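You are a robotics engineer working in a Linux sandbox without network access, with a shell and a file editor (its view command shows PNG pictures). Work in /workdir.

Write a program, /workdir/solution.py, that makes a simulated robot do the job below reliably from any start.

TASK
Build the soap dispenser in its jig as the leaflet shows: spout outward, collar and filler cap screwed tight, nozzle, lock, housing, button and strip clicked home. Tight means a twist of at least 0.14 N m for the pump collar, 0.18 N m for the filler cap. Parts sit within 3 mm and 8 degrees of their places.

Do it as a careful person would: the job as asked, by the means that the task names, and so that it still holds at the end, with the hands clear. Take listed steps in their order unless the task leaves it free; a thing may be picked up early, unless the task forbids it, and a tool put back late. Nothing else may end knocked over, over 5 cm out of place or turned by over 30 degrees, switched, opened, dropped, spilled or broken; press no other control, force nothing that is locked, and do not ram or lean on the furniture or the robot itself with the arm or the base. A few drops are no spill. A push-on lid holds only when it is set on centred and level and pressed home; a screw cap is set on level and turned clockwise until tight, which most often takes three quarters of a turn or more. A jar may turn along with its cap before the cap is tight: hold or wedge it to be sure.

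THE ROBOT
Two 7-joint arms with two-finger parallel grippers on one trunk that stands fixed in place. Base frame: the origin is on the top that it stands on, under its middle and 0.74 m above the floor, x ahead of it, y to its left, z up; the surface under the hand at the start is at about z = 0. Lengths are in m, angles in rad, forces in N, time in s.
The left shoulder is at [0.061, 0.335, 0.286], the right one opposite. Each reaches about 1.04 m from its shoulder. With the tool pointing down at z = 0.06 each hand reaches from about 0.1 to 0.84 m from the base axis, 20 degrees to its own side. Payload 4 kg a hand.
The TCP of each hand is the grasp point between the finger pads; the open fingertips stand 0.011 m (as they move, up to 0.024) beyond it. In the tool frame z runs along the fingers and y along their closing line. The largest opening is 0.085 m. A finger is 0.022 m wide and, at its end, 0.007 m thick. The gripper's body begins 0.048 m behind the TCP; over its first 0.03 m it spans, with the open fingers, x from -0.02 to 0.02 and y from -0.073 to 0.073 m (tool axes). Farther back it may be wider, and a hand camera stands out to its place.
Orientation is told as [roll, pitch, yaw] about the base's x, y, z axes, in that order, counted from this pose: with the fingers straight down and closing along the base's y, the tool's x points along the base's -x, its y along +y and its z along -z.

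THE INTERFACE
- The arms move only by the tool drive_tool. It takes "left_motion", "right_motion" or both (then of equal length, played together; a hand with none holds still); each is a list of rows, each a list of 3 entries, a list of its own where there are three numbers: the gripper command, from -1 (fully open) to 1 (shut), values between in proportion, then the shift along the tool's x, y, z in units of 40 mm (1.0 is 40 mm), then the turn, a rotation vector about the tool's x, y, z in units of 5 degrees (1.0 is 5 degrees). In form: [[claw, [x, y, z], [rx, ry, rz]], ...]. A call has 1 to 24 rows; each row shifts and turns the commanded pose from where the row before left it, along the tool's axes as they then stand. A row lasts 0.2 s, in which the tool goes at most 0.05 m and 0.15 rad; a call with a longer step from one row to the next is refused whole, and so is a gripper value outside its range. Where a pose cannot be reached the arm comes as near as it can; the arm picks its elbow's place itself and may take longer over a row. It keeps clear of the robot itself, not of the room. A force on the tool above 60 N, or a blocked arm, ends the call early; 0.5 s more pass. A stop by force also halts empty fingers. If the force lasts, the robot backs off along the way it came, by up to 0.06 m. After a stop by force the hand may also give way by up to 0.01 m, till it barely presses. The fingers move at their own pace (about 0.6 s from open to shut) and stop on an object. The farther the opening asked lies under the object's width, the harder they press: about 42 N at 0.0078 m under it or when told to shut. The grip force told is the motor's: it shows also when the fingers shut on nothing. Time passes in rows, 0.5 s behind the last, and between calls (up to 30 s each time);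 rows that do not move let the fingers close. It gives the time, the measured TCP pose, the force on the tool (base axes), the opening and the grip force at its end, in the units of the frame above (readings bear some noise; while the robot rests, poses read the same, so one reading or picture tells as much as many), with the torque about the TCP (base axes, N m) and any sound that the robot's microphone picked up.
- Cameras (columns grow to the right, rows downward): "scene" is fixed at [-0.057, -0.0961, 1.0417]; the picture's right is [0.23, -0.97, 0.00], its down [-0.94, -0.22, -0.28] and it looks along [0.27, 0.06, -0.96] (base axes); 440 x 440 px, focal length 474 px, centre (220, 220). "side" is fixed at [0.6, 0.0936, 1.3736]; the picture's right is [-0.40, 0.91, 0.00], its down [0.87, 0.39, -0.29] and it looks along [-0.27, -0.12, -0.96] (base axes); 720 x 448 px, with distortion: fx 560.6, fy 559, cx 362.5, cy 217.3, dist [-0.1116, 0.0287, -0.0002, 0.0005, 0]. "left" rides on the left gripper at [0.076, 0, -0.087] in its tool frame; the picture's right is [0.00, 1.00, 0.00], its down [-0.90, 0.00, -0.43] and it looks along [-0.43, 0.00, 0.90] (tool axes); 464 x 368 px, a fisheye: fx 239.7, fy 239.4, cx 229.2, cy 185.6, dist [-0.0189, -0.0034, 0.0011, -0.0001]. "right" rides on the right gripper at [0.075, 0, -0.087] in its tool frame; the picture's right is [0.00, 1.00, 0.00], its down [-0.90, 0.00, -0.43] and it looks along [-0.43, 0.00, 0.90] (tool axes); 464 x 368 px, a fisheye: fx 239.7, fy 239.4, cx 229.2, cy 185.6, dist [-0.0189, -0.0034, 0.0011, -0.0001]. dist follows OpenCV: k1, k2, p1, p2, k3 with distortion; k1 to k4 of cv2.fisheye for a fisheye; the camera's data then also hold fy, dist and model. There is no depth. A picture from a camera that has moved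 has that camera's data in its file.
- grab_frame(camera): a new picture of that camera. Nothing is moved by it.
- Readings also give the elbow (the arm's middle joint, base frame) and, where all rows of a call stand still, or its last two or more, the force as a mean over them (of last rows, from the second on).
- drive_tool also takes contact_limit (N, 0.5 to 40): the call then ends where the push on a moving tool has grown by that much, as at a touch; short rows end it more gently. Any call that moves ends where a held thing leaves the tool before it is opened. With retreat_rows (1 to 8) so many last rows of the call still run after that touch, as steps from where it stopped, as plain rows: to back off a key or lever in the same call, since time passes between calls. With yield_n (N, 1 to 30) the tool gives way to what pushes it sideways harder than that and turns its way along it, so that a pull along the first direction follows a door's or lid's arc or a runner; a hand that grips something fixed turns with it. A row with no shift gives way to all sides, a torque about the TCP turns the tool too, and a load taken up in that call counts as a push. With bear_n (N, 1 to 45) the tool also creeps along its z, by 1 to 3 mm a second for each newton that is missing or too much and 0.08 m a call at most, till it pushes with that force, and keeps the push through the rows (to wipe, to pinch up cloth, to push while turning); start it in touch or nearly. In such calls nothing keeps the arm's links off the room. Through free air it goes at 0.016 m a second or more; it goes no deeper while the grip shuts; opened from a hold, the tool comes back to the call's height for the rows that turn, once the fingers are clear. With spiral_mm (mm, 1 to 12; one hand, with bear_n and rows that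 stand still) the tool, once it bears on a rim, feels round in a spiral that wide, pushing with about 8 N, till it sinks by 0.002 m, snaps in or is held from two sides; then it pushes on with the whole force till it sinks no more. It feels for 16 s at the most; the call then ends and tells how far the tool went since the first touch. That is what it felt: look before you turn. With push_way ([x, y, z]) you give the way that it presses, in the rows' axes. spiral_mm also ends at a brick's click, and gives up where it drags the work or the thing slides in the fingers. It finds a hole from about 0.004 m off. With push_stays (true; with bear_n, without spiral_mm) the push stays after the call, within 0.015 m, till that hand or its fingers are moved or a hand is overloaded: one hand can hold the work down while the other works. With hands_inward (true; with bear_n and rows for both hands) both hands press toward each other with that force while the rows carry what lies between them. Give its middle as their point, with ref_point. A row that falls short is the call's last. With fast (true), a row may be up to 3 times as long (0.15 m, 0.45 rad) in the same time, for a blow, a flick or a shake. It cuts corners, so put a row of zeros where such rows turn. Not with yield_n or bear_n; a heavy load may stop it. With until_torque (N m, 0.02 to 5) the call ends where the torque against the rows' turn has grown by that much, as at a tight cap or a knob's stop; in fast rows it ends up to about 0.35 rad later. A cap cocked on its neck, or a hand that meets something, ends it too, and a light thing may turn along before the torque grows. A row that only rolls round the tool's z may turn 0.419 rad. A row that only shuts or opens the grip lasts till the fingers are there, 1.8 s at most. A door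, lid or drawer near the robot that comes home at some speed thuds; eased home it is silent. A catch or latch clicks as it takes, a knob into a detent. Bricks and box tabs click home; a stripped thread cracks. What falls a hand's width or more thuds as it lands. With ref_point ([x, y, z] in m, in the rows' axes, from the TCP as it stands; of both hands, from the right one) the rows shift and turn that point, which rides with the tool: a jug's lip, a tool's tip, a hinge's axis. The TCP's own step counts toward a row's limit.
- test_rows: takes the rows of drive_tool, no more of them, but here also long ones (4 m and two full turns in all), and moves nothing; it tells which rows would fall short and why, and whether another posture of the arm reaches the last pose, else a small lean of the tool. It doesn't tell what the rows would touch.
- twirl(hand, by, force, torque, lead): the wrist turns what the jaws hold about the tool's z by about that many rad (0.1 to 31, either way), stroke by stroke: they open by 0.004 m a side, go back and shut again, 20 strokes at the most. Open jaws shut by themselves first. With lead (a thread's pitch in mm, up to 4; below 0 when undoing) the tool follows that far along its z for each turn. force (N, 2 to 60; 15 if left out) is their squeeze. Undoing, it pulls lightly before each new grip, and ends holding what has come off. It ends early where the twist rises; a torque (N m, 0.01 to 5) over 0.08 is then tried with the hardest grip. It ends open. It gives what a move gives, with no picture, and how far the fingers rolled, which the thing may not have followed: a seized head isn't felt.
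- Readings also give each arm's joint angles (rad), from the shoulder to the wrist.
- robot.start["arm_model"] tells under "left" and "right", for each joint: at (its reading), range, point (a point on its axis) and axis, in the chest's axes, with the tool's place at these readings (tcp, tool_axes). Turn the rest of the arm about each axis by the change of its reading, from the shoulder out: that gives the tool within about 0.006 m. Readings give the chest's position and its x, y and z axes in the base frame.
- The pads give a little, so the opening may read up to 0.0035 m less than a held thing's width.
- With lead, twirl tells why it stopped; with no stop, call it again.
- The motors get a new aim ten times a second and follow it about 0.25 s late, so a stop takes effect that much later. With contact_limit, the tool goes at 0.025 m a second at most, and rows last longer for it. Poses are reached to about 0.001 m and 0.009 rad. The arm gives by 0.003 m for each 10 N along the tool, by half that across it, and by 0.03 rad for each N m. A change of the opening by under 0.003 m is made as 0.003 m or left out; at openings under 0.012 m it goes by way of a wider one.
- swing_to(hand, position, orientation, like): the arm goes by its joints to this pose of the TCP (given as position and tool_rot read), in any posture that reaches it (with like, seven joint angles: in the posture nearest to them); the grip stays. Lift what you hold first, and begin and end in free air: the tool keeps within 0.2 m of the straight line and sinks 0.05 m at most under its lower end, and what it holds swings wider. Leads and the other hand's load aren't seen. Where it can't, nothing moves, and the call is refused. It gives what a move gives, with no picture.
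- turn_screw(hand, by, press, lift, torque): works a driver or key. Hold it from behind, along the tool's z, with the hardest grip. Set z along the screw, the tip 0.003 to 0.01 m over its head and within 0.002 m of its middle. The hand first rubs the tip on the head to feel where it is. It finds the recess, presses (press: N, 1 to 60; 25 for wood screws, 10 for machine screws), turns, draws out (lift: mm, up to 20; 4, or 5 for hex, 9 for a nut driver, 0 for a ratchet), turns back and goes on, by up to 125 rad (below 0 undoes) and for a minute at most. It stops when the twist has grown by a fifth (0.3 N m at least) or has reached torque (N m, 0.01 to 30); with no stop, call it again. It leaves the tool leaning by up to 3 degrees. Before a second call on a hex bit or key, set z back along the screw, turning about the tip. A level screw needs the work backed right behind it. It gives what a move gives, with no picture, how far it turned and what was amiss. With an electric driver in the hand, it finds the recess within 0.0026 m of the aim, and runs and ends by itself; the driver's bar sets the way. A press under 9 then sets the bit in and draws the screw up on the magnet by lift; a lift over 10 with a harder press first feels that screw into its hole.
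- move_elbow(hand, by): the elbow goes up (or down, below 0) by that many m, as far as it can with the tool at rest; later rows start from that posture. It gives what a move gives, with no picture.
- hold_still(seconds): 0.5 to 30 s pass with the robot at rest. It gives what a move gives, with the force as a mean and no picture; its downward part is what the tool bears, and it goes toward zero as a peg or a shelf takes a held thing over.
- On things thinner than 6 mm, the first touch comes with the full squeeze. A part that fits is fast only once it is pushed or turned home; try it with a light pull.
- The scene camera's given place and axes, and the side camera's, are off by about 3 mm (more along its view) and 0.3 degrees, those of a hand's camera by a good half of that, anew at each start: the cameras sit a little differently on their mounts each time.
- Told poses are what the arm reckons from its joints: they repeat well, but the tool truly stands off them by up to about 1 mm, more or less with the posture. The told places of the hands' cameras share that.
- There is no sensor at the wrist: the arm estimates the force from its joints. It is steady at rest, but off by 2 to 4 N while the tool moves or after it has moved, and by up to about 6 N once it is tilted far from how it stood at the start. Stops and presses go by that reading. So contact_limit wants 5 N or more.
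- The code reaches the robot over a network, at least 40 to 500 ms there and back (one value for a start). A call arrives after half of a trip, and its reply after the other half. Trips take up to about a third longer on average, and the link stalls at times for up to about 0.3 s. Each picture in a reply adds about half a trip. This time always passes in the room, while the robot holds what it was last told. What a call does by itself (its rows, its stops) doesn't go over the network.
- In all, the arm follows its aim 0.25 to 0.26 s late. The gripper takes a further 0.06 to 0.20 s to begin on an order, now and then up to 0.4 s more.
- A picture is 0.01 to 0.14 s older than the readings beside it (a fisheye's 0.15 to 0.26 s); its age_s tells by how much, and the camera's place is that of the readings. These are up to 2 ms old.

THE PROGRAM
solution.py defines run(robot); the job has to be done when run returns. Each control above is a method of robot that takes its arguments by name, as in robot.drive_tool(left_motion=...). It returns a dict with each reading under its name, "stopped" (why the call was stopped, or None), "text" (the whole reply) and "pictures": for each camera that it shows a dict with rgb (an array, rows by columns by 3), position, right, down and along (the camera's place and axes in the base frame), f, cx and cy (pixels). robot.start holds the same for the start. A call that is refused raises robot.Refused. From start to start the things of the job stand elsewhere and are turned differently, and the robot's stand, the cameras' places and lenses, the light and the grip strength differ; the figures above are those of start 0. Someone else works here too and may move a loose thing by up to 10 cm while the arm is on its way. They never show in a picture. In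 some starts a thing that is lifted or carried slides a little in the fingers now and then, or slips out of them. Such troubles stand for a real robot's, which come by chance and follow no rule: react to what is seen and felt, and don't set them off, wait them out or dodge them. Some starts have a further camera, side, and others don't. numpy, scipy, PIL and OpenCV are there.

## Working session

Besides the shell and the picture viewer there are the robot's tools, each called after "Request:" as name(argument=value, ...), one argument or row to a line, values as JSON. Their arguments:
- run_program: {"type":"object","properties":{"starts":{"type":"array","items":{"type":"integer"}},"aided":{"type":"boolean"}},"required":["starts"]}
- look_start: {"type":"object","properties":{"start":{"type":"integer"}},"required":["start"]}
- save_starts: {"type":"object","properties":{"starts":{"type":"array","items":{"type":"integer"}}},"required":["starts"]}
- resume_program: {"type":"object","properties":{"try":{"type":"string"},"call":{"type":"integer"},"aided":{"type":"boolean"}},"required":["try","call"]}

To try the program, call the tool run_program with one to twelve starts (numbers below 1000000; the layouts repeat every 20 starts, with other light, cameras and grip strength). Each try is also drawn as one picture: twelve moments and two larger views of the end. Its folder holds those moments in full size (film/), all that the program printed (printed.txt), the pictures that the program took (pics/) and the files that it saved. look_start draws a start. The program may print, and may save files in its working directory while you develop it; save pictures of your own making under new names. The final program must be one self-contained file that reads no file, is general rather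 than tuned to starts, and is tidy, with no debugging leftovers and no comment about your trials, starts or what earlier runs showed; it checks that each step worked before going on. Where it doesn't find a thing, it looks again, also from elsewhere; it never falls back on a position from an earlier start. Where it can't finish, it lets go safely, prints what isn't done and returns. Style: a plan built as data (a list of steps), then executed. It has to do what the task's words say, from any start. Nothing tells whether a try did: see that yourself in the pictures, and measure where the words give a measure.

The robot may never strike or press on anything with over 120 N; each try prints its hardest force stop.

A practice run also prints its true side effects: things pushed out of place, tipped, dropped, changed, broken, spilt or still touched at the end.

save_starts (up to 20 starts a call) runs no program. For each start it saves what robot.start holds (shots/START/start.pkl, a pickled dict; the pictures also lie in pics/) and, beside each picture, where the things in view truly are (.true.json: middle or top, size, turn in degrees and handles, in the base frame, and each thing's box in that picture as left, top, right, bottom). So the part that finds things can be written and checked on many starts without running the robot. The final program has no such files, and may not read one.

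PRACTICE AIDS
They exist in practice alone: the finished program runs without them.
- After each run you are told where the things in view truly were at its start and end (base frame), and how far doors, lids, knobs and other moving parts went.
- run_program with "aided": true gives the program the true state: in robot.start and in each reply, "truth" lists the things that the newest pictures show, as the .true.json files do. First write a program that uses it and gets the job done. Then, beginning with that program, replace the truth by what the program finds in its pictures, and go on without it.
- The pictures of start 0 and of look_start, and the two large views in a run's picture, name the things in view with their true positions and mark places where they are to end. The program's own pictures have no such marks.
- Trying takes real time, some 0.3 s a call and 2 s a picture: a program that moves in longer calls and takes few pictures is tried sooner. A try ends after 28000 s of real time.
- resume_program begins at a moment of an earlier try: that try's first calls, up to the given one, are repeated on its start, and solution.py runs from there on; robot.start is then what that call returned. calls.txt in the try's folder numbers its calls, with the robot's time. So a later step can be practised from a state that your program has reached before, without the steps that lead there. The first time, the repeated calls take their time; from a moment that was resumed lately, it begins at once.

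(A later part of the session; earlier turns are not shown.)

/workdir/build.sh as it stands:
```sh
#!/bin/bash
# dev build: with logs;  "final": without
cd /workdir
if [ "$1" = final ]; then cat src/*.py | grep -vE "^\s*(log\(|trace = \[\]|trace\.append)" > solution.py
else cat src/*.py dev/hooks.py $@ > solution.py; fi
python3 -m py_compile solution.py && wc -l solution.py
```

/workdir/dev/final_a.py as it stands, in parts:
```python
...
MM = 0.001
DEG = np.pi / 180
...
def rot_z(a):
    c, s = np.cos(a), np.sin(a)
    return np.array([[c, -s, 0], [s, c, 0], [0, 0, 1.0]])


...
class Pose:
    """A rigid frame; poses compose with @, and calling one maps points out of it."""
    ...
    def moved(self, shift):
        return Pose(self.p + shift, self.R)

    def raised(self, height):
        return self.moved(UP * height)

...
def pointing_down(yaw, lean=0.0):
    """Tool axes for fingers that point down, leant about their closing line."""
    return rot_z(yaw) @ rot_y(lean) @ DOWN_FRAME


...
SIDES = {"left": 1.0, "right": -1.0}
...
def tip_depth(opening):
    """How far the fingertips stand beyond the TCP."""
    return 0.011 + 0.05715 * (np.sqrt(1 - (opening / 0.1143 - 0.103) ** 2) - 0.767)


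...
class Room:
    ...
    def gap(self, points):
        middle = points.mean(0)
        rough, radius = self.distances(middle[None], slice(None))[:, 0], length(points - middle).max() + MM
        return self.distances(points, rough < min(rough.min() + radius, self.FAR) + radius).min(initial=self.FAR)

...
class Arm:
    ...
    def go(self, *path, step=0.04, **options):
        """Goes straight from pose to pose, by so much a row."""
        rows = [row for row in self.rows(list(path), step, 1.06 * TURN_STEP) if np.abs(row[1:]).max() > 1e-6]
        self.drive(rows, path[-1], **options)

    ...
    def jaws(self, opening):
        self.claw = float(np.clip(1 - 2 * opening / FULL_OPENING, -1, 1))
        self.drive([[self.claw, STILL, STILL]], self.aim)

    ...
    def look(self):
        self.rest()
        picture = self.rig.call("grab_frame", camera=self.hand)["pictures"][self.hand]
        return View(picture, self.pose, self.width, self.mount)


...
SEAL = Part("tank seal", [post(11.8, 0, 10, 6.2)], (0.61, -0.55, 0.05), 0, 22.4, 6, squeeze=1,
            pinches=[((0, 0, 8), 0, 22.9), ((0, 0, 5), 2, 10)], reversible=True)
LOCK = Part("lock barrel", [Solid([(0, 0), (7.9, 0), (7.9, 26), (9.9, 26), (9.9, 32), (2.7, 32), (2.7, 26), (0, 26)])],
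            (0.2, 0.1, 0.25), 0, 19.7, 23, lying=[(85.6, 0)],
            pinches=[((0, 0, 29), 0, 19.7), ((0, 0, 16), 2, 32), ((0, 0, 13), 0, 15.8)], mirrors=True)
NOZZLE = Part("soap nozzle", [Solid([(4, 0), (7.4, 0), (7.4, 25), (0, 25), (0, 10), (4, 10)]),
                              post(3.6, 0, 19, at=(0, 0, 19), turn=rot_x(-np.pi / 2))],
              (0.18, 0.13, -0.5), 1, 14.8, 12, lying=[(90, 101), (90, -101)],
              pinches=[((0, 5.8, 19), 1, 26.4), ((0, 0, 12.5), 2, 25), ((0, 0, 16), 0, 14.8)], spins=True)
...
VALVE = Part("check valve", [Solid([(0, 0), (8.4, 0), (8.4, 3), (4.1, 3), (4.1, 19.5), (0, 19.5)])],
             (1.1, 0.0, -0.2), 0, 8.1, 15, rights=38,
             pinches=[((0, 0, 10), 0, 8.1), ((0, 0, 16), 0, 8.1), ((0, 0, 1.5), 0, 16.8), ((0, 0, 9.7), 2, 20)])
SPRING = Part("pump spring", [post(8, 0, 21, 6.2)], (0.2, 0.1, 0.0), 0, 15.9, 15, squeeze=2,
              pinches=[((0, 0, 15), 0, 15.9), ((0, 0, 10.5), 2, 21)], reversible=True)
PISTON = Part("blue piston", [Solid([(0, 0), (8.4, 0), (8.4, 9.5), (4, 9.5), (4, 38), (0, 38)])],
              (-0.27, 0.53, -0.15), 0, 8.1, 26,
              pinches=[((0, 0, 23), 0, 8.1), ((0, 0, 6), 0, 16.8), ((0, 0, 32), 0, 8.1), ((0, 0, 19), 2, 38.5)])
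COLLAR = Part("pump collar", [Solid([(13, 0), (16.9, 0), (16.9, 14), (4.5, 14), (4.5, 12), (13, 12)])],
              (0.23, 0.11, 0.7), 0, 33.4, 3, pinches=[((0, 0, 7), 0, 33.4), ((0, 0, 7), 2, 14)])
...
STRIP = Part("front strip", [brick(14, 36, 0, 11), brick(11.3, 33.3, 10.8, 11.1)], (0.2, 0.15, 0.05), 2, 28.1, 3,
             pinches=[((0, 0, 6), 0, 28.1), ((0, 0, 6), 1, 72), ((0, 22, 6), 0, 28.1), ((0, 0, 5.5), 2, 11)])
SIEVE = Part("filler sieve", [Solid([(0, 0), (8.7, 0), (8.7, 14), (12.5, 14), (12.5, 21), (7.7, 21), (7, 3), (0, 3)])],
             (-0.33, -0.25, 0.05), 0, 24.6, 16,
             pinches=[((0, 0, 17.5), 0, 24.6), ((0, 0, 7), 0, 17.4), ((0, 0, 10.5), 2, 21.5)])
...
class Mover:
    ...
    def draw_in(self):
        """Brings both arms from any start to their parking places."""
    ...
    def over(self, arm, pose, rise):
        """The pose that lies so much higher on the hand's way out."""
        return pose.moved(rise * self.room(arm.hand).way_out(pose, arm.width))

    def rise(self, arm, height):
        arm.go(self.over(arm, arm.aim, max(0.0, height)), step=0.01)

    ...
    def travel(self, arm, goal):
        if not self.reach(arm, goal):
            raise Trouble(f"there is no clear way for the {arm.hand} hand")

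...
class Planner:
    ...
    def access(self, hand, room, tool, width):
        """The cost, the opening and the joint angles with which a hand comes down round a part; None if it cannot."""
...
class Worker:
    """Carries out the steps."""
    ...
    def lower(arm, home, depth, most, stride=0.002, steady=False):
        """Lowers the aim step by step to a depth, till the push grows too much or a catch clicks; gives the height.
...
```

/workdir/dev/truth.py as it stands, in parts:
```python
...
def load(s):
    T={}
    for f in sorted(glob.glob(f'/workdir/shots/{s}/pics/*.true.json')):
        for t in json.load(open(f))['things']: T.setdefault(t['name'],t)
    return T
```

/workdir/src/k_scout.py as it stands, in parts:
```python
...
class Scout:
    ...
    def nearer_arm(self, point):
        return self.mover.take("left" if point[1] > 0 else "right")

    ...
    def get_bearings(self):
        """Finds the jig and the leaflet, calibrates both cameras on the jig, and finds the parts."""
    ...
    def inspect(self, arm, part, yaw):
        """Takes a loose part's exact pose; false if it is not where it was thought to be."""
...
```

```bash
cd /workdir && export OMP_NUM_THREADS=1 OPENBLAS_NUM_THREADS=1 V=1; sed -i 's/bad\[:3\]/bad[:6]/' dev/cover.py; (timeout 550 python3 dev/cover.py A 20 collar housing button strip cap tank > /tmp/covA.txt 2>&1 &  timeout 550 python3 dev/cover.py B 15 seal lock nozzle valve spring collar  > /tmp/covB.txt 2>&1; wait); cat /tmp/covA.txt; echo; cat /tmp/covB.txt; grep -h "INJECT" runs/0*/log.txt | grep -v TROUBLE | wc -l; grep -h "slipped\|shifted\|did not close" runs/028*/printed.txt runs/029*/printed.txt runs/031*/printed.txt | sed 's/.*: //' | sort | uniq -c
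```

```text
tank seal 90°:4/20[[65, -138, 12], [12, -157, 12], [164, -113, 12], [-62, -53, 12]] 0°:0/20 22s
pump collar 90°:2/20[[167, -72, 17], [167, -42, 17]] 180°:1/20[[167, -56, 7]] 0°:0/20 29s
pump housing 0°:1/20[[161, -110, 24]] 90°:2/20[[162, -75, 29], [162, -71, 29]] 180°:4/20[[163, -114, 24], [163, -84, 24], [163, -58, 24], [163, 2, 24]] 38s
push button 90°:1/20[[165, 36, 22]] 0°:1/20[[160, 33, 8]] 180°:2/20[[161, 87, 8], [161, -90, 8]] 32s
soap tank 126°:3/20[[160, -66, 27], [-28, 157, 27], [84, 20, 27]] 126°:4/20[[166, -42, 27], [160, -51, 27], [160, 49, 27], [76, 70, 27]] 0°:0/20 90°:1/20[[161, -2, 63]] 90°:0/20 90°:0/20 90°:1/20[[161, -28, 25]] 172°:0/20 28s
front strip 0°:2/20[[165, -21, 6], [165, -61, 6]] 90°:0/20 90°:1/20[[161, -68, 36]] 180°:0/20 29s
filler cap 90°:2/20[[161, 123, 18], [160, -1, 18]] 0°:1/20[[152, -79, 9]] 180°:2/20[[156, -102, 9], [152, -104, 9]] 54s

tank seal 90°:1/15[[11, -49, 26]] 0°:6/15[[2, -57, 19], [4, -15, 19], [-10, -11, 19], [2, -59, 19], [-2, -9, 20], [-11, -15, 19]] 25s
lock barrel 86°:2/15[[1, -16, 23], [17, -102, 23]] 0°:0/15 180°:0/15 67s
soap nozzle 53°:3/15[[-10, -34, 23], [53, -10, 19], [-22, 109, 23]] 168°:5/15[[1, -53, 27], [-49, -50, 23], [-11, -6, 27], [-2, -60, 27], [1, -21, 27]] 90°:9/15[[2, -49, 20], [-3, -53, 20], [4, -14, 20], [1, -24, 20], [-2, -20, 20], [9, -52, 20]] 90°:7/15[[-4, -48, 20], [-12, -54, 20], [-8, -15, 20], [-10, -49, 20], [-4, -28, 20], [-2, -18, 20]] 53°:4/15[[3, -35, 23], [11, -42, 23], [-50, 30, 19], [6, -55, 23]] 0°:1/15[[12, -15, 27]] 180°:5/15[[21, 112, 27], [-5, -48, 27], [21, 118, 27], [-4, -146, 23], [53, 72, 23]] 34s
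check valve 104°:4/15[[-50, -25, 17], [50, 117, 17], [8, -140, 17], [-37, 47, 23]] 180°:0/15 0°:0/15 38s
pump spring 90°:2/15[[-25, 112, 22], [6, -6, 22]] 0°:0/15 15s
pump collar 90°:0/15 180°:12/15[[-2, -20, 21], [-3, -22, 21], [-1, -42, 21], [4, -51, 21], [6, -30, 22], [1, -45, 21]] 0°:11/14[[6, -50, 21], [4, -20, 21], [2, -52, 21], [-2, -55, 21], [3, -46, 21], [4, -47, 21]] 113s
157
     16 it seems to have shifted in the fingers
     26 it slipped in the fingers
     14 the fingers did not close on it as expected
```

```bash
cd /workdir && cat > dev/e10.py <<'E'

def run(robot):
    w = Worker(robot); B = w.bench
    w.mover.draw_in(); w.scout.get_bearings()
    for part in [SEAL, LOCK, NOZZLE, COLLAR, SPRING, VALVE, STRIP, SIEVE, PISTON]:
        try:
            arm = w.scout.nearer_arm(B.loose[part].p)
            w.scout.inspect(arm, part, np.pi / 2 * SIDES[arm.hand])
            arm = w.scout.nearer_arm(B.loose[part].p)
            before = dict(TRUTH[part.name]); P = B.loose[part]; pts = P(part.shape.points); top = pts[:, 2].max()
            mid = P(part.shape.middle)
            room = w.mover.room(arm.hand, but=part)
            best = None
            for yaw, a in product(range(0, 360, 30), range(0, 360, 45)):
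                tool = Pose([*mid[:2], top + tip_depth(0.0)], pointing_down(yaw * DEG)); way = rot_z(a * DEG)[:, 0] * 0.03
                if w.planner.access(arm.hand, room, tool, 0.0) and w.planner.access(arm.hand, room, tool.moved(way), 0.0):
                    g = room.gap(pts + way)
                    if best is None or g > best[0]: best = g, tool, way
            _, tool, way = best
            arm.jaws(0.0)
            w.mover.travel(arm, w.mover.over(arm, tool, 0.07))
            arm.go(tool.raised(0.005), step=0.005, contact_limit=10)
            f0 = arm.force
            h = w.lower(arm, tool, -0.003, 5, stride=0.001)
            f1 = arm.force
            arm.go(arm.aim.moved(way), step=0.003)
            f2 = arm.force
            w.mover.rise(arm, 0.1); arm.jaws(0.085); arm.look()
            after = TRUTH[part.name]
            print(part.name, 'h', round(h / MM, 1), 'F', np.round(f1 - f0, 1), np.round(f2 - f0, 1), 'way', np.round(way / MM), 'moved', np.round((np.array(after['centre']) - before['centre']) / MM), before['tilt'], after['tilt'], before['yaw'], after['yaw'], 'axis', np.round(P.R[:, 2], 2))
            B.loose[part] = P.moved(np.array(after['centre']) - before['centre'])
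        except Exception as e:
            print(part.name, 'EXC', repr(e))
E
./build.sh dev/e10.py
```

```text
2343 solution.py
```

Request:
run_program(
  starts=[7,10],
  aided=true,
)

```text
start 7: the program ran to its end; ended at 450 s after 233 calls; force stops 0; side effects: none; picture: runs/032_start7/film.png
truly, at the start (base frame, m): pump body middle [0.366, 0.23, 0.02], turned -120.0 degrees; check valve middle [0.339, 0.086, 0.011], turned 73.0 degrees; pump spring middle [0.457, 0.282, 0.011], turned 167.0 degrees; blue piston middle [0.538, 0.184, 0.02], turned -126.0 degrees; tank seal middle [0.528, -0.162, 0.005], turned 149.0 degrees; soap tank middle [0.484, -0.286, 0.028], turned -1.0 degrees; filler sieve middle [0.259, -0.267, 0.011], turned -64.0 degrees; pump collar middle [0.512, 0.271, 0.007], turned 120.0 degrees; soap nozzle middle [0.254, 0.187, 0.006], turned -22.0 degrees; lock barrel middle [0.547, 0.028, 0.009], turned -62.0 degrees; pump housing middle [0.342, 0.305, 0.024], turned 81.0 degrees; push button middle [0.534, 0.34, 0.008], turned 31.0 degrees; filler cap middle [0.242, -0.106, 0.009], turned -89.0 degrees; front strip middle [0.286, -0.195, 0.006], turned 70.0 degrees; pressure gauge middle [0.446, -0.41, 0.026], turned -90.0 degrees; back plate middle [0.416, 0.03, 0.024], turned -90.0 degrees
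truly, at the end (base frame, m): pump body middle [0.366, 0.23, 0.02], turned -120.0 degrees; check valve middle [0.243, 0.101, 0.011], turned 79.0 degrees; pump spring middle [0.439, 0.302, 0.011], turned 167.0 degrees; blue piston middle [0.536, 0.15, 0.007], turned 164.0 degrees; tank seal middle [0.523, -0.165, 0.005], turned 154.0 degrees; soap tank middle [0.484, -0.286, 0.028], turned -1.0 degrees; filler sieve middle [0.259, -0.267, 0.011], turned -64.0 degrees; pump collar middle [0.525, 0.258, 0.007], turned 120.0 degrees; soap nozzle middle [0.254, 0.187, 0.006], turned -22.0 degrees; lock barrel middle [0.547, 0.028, 0.009], turned -62.0 degrees; pump housing middle [0.342, 0.305, 0.024], turned 81.0 degrees; push button middle [0.534, 0.34, 0.008], turned 31.0 degrees; filler cap middle [0.242, -0.106, 0.009], turned -89.0 degrees; front strip middle [0.312, -0.195, 0.006], turned 70.0 degrees; back plate middle [0.416, 0.03, 0.024], turned -90.0 degrees; leaflet middle [0.689, -0.005, 0.133], turned -92.0 degrees
tank seal h -1.2 F [ 0.7 -1.9  2.6] [ 1.  -2.3  2. ] way [-21. -21.   0.] moved [-5. -3.  0.] 0 0 149.0 154.0 axis [-0.  0.  1.]
lock barrel h -2.1 F [-0.9 -0.4  1.2] [-1.5 -0.8 -0.6] way [-21. -21.   0.] moved [0. 0. 0.] 86 86 -62.0 -62.0 axis [-0.48  0.88  0.08]
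soap nozzle EXC TypeError('cannot unpack non-iterable NoneType object')
pump collar h -0.5 F [-2.4  0.3  5.4] [-1.   2.7  6.5] way [ 21. -21.   0.] moved [ 13. -13.   0.] 0 0 120.0 120.0 axis [-0. -0.  1.]
pump spring h 0.4 F [-0.6 -0.6  4.4] [ 0.  -1.2  5.3] way [-21.  21.   0.] moved [-18.  20.   0.] 0 0 167.0 167.0 axis [0. 0. 1.]
check valve h -3.1 F [ 0.6 -0.6 -0.9] [ 2.8 -0.3  0.6] way [-30.   0.   0.] moved [-96.  15.   0.] 0 0 73.0 79.0 axis [-0. -0.  1.]
front strip h -0.3 F [-0.3 -0.4  5.1] [-2.3  0.   5.6] way [30.  0.  0.] moved [26.  0.  0.] 0 0 70.0 70.0 axis [-0. -0.  1.]
filler sieve EXC TypeError('cannot unpack non-iterable NoneType object')
blue piston h 1.0 F [1.2 1.8 7.8] [ 1.6  2.4 -0.1] way [ -0. -30.   0.] moved [ -2. -34. -13.] 0 99 -126.0 164.0 axis [-0.  0.  1.]

start 10: the program ran to its end; ended at 512 s after 252 calls; force stops 0; side effects: none; picture: runs/032_start10/film.png
truly, at the start (base frame, m): pump body middle [0.396, 0.254, 0.02], turned -6.0 degrees; check valve middle [0.279, 0.013, 0.011], turned 70.0 degrees; pump spring middle [0.491, 0.351, 0.011], turned -69.0 degrees; blue piston middle [0.49, 0.275, 0.02], turned -79.0 degrees; tank seal middle [0.345, -0.18, 0.005], turned 68.0 degrees; soap tank middle [0.463, -0.29, 0.028], turned -18.0 degrees; filler sieve middle [0.35, -0.01, 0.011], turned 11.0 degrees; pump collar middle [0.318, 0.333, 0.007], turned 102.0 degrees; soap nozzle middle [0.197, 0.199, 0.006], turned -174.0 degrees; lock barrel middle [0.289, 0.149, 0.009], turned 95.0 degrees; pump housing middle [0.526, 0.042, 0.024], turned -176.0 degrees; push button middle [0.435, 0.408, 0.008], turned -38.0 degrees; filler cap middle [0.192, 0.003, 0.009], turned -140.0 degrees; front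 strip middle [0.53, -0.112, 0.006], turned -103.0 degrees; back plate middle [0.416, 0.03, 0.024], turned -90.0 degrees; leaflet middle [0.669, 0.096, 0.133], turned -90.0 degrees
truly, at the end (base frame, m): pump body middle [0.396, 0.254, 0.02], turned -6.0 degrees; check valve middle [0.281, 0.034, 0.006], turned -53.0 degrees; pump spring middle [0.516, 0.351, 0.011], turned -69.0 degrees; blue piston middle [0.49, 0.246, 0.007], turned 38.0 degrees; tank seal middle [0.311, -0.106, 0.005], turned 64.0 degrees; soap tank middle [0.463, -0.29, 0.028], turned -18.0 degrees; filler sieve middle [0.321, -0.011, 0.011], turned 11.0 degrees; pump collar middle [0.319, 0.351, 0.007], turned 102.0 degrees; soap nozzle middle [0.197, 0.199, 0.006], turned -174.0 degrees; lock barrel middle [0.284, 0.134, 0.009], turned 161.0 degrees; pump housing middle [0.526, 0.042, 0.024], turned -176.0 degrees; push button middle [0.435, 0.408, 0.008], turned -38.0 degrees; filler cap middle [0.192, 0.003, 0.009], turned -140.0 degrees; front strip middle [0.509, -0.133, 0.006], turned -103.0 degrees; leaflet middle [0.669, 0.096, 0.133], turned -90.0 degrees; back plate middle [0.416, 0.03, 0.024], turned -90.0 degrees
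tank seal h -2.7 F [-2.1 -1.3  3.2] [-0.8 -0.5  0.1] way [-21. -21.   0.] moved [-34.  74.   0.] 0 0 68.0 64.0 axis [0. 0. 1.]
lock barrel h -2.8 F [-0.1 -0.3  1.4] [ 1.  -0.7  0.9] way [-21. -21.   0.] moved [ -5. -15.   0.] 86 86 95.0 161.0 axis [ 0.11 -0.99  0.08]
soap nozzle EXC TypeError('cannot unpack non-iterable NoneType object')
pump collar h -0.3 F [0.7 0.6 6.2] [-0.1 -2.8  7.1] way [ 0. 30.  0.] moved [ 1. 18.  0.] 0 0 102.0 102.0 axis [-0. -0.  1.]
pump spring h 0.1 F [-0.7  0.   5.7] [-2.4 -0.4  5.2] way [30.  0.  0.] moved [25.  0.  0.] 0 0 -69.0 -69.0 axis [-0.  0.  1.]
check valve h 1.0 F [-0.1  0.8  5. ] [-0.5 -0.2 -1.8] way [ 0. 30.  0.] moved [ 2. 21. -5.] 0 105 70.0 -53.0 axis [-0.  0.  1.]
front strip h -0.3 F [1.3 1.3 2.4] [1.  3.  4.9] way [-21. -21.   0.] moved [-21. -21.   0.] 0 0 -103.0 -103.0 axis [-0. -0.  1.]
filler sieve h -0.2 F [-0.6 -0.4  6.8] [ 2.8 -1.   4.2] way [-30.   0.   0.] moved [-29.  -1.   0.] 0 0 11.0 11.0 axis [ 0. -0.  1.]
blue piston h 0.7 F [-0.7 -1.1  6.3] [ 0.4 -0.3 -1.4] way [ -0. -30.   0.] moved [  0. -29. -13.] 0 99 -79.0 38.0 axis [0. 0. 1.]
```

```bash
cd /workdir && python3 - <<'E'
import json,glob,os,numpy as np
d='runs/031_start400'
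calls=[l.split() for l in open(d+'/calls.txt')]
g=[c for c in calls if c[3]=='grab_frame']
fs=sorted([f for f in glob.glob(d+'/pics/*.json') if not os.path.basename(f).startswith('000')],key=lambda f:int(os.path.basename(f).split('_')[0]))
print(len(g),len(fs))
last=0
for c,f in zip(g,fs):
    n=int(c[0])
    if 1330<float(c[1])<1830:
        j=json.load(open(f)); print(c[0],c[1],os.path.basename(f)[:-5],j['position'],np.round(j['along'],2),''.join(x[3][0] for x in calls[last:n]))
    last=n
E
```

```text
136 136
742 1350.3 798_right [0.2515, -0.412, 0.2032] [ 0.21  0.37 -0.9 ] sstttttttssdhg
757 1387.5 814_right [0.3646, -0.347, 0.2033] [-0.43  0.   -0.9 ] dsstttttttssdhg
772 1415.8 829_right [0.2518, -0.2821, 0.2037] [ 0.21 -0.37 -0.9 ] dsstttttttssdhg
792 1456.3 849_right [0.2515, -0.4128, 0.203] [ 0.21  0.38 -0.9 ] dsdshhtdtttttttssdhg
807 1493.7 865_right [0.3641, -0.3471, 0.2033] [-0.43 -0.   -0.9 ] dsstttttttssdhg
822 1524.0 880_right [0.2516, -0.2823, 0.2036] [ 0.21 -0.37 -0.9 ] dsstttttttssdhg
842 1565.3 901_right [0.2511, -0.413, 0.2033] [ 0.22  0.37 -0.9 ] dsdshhtdtttttttssdhg
857 1601.9 916_right [0.3641, -0.3469, 0.2035] [-0.43 -0.   -0.9 ] dsstttttttssdhg
872 1632.6 932_right [0.2523, -0.2818, 0.2033] [ 0.21 -0.37 -0.9 ] dsstttttttssdhg
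883 1658.7 943_right [0.2516, -0.2821, 0.2031] [ 0.22 -0.37 -0.9 ] dsdshhssdhg
888 1668.8 948_right [0.3643, -0.3475, 0.2034] [-0.43 -0.   -0.9 ] dsdhg
893 1678.9 953_right [0.2509, -0.4128, 0.2027] [ 0.22  0.38 -0.9 ] dsdhg
921 1725.8 982_right [0.3127, -0.3074, 0.2038] [ 0.21 -0.37 -0.9 ] ddsddddtddddddddddddddddsdhg
926 1735.8 987_right [0.4255, -0.3724, 0.2032] [-0.43  0.   -0.9 ] dsdhg
931 1745.9 992_right [0.3124, -0.4374, 0.203] [ 0.22  0.37 -0.9 ] dsdhg
939 1768.7 1000_right [0.3115, -0.307, 0.1137] [ 0.21 -0.37 -0.9 ] ddsdddhg
946 1776.6 1007_right [0.2522, -0.0458, 0.1523] [-0.   -0.43 -0.9 ] dtdddhg
952 1781.9 1013_right [0.3667, -0.0062, 0.188] [ 0.   -0.43 -0.9 ] tdddhg
980 1815.5 1042_right [0.3661, 0.0033, 0.2469] [-0.   -0.43 -0.9 ] dddddddddddddddddddddddtdshg
983 1826.7 1045_right [0.3661, -0.1462, 0.2474] [-0.    0.43 -0.9 ] shg
```

```bash
cd /workdir && grep -n "skin" src/*.py; grep -n "def jaws" -A4 src/c_drive.py; grep -n "def access" -A24 src/j_grip.py; grep -n "def free_hands" -A12 src/l_work.py; grep -n "def fetch" -A62 src/l_work.py
```

```text
src/h_find.py:310:        self.skin, self.centred = part.shape.edges(UP + MM, 0.006)[0], Pose(-part.shape.middle)
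src/h_find.py:313:        return max(0.0, abs(room.gap(pose(self.skin))) - 0.0015)
src/h_find.py:321:            middle = middle.raised(-self.room.gap((middle @ self.centred)(self.skin)))
97:    def jaws(self, opening):
98-        self.claw = float(np.clip(1 - 2 * opening / FULL_OPENING, -1, 1))
99-        self.drive([[self.claw, STILL, STILL]], self.aim)
100-
101-    def rest(self):
113:    def access(self, hand, room, tool, width):
114-        """The cost, the opening and the joint angles with which a hand comes down round a part; None if it cannot."""
115-        if not room.posture(hand, [tool]):
116-            return None
117-        closed, found = room.hand_gaps(tool, width), []
118-        for spread in (0.016, 0.008):
119-            opening = min(width + spread, FULL_OPENING)
120-            fingers, body = np.minimum(closed, room.hand_gaps(tool, opening))
121-            if fingers > FINGER_GAP and body > BODY_GAP:
122-                found.append((np.interp(fingers, (0, 0.003, 0.008), (12, 2.5, 0)) + np.interp(body, (0, 0.02), (2, 0))
123-                              + 150 * (0.016 - spread), opening))
124-        high = found and tool.moved(APPROACH * room.way_out(tool, width))
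125-        posture = high and room.posture(hand, [high, tool])
126-        if not posture or room.hand_gaps(high, width)[1] < TRAVEL_GAP + 0.004:
127-            return None
128-        cost, opening = min(found)
129-        cost += 3 * sum(side == hand and length(tool.p - pose.p) < 0.03 and tool.angle_to(pose) < 0.3
130-                        for side, pose in self.tried)
131-        cost += 4 * max(0, WRIST_BEND - posture[1][5])
132-        return cost + 0.3 * self.mover.parked(hand) + 4 * max(0, -SIDES[hand] * tool.p[1]), opening, posture[1]
133-
134-    def direct(self, part, pose, seat, hands):
135-        """The grip from straight above by which an upright part goes to its seat, or None."""
136-        if pose.tilt > UPRIGHT:
137-            return None
49:    def free_hands(self):
50-        """Lifts the hands clear, and sets down what they hold."""
51-        for arm in self.rig.arms.values():
52-            arm.rest()
53-            arm.aim = arm.pose
54-            if arm.load and not arm.holds:
55-                self.abandon(arm, 0.0)
56-            self.mover.rise(arm, 0.13 - arm.aim.p[2])
57-            if arm.load:
58-                self.set_aside(arm)
59-
60-    def set_aside(self, arm):
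61-        """Sets a load down on a roomy spot or, if there is none, gently on whatever lies below it."""
92:    def fetch(self, step):
93-        """The arm that holds a part ready for its seat, after standing it up or freeing it if need be.
94-
95-        None if the part has fallen into its seat and needs no fastening.
96-        """
97-        bench, scout, planner = self.bench, self.scout, self.planner
98-        for _ in range(8):
99-            scout.find(step.part)
100-            if step.how == "leave" and bench.lies_in(step):
101-                del bench.loose[step.part]
102-                return None
103-            seat = bench.plate @ step.seat
104-            rough = planner.choose(step.part, seat, SIDES)
105-            if rough is None:
106-                scout.review(scout.nearer_arm(bench.loose[step.part].p), step.part)
107-                raise Trouble("the fingers cannot get at it")
108-            arm = self.mover.take(rough.hand)
109-            if not scout.inspect(arm, rough.load.part, rough.tool.yaw) or step.part not in bench.loose:
110-                continue
111-            grip = planner.choose(step.part, seat, [arm.hand])
112-            if grip is None or grip.load.part is not rough.load.part or bench.lies_in(step) and step.how == "leave":
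113-                planner.tried.append((arm.hand, rough.tool))
114-                continue
115-            self.pick(self.mover.take(arm.hand), grip)
116-            if grip.landing is None:
117-                return arm
118-            self.put(arm, grip.landing)
119-        raise Trouble("it could not be made ready")
120-
121-    def pick(self, arm, grip):
122-        bench, part, width = self.bench, grip.load.part, grip.load.width
123-        log('pick', part.name, arm.hand, 'moving' if grip.landing else '', grip.tool.p, grip.tool.yaw / DEG, 180 - grip.tool.tilt / DEG, grip.opening, width)
124-        self.planner.tried.append((arm.hand, grip.tool))
125-        arm.jaws(grip.opening)
126-        clear = max(0.04, HEADROOM + 0.004 - lowest(grip.tool, width)[0])
127-        self.mover.travel(arm, self.mover.over(arm, grip.tool, clear))
128-        arm.go(grip.tool, step=0.005, contact_limit=10)
129-        arm.jaws(max(0.0, width - (min(part.squeeze, 0.0034) if grip.landing else part.squeeze)))
130-        log('   width', arm.width, width, arm.reading('gripper_force'), (arm.pose.p - grip.tool.p) / MM)
131-        load, support = Load(part, grip.load.pose.moved(arm.pose.inv()(grip.tool.p) * [1, 0, 1]), width), 1.0
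132-        if arm.grips(width) and grip.landing is None:
133-            view = arm.look()
134-            load, support = in_hand(view, spun(view, bench, load), play(y=1.5), play(0.3, 0.5, 0.7))
135-            log('   held', (load.pose.p - grip.load.pose.p) / MM, 'sup', support, error(part, arm.pose @ load.pose))
136-        if not arm.grips(width) or support < 0.15:
137-            if arm.holds and not arm.grips(width) and part.mirrors:
138-                self.scout.refuted[part] = bench.loose[part].R[:, 2]
139-            self.let_go(arm, grip.opening, clear)
140-            raise Trouble("the fingers did not close on it as expected")
141-        del bench.loose[part]
142-        self.scout.refuted.pop(part, None)
143-        arm.load, arm.clicked = load, False
144-        self.mover.rise(arm, 0.02)
145-
146-    def put(self, arm, goal):
147-        """Lowers a load till the mat bears it, and lets go."""
148-        part, pose = arm.load.part, goal @ arm.load.pose
149-        self.planner.tried.append((arm.hand, goal))
150-        self.mover.travel(arm, goal.raised(LANDING_HEIGHT))
151-        self.lower(arm, goal, -0.008, 3.5)
152-        self.ease(arm)
153-        self.bench.loose[part] = part.dropped(pose)
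154-        self.let_go(arm, arm.width + 0.014, goal.p[2] + APPROACH - arm.aim.p[2])
```

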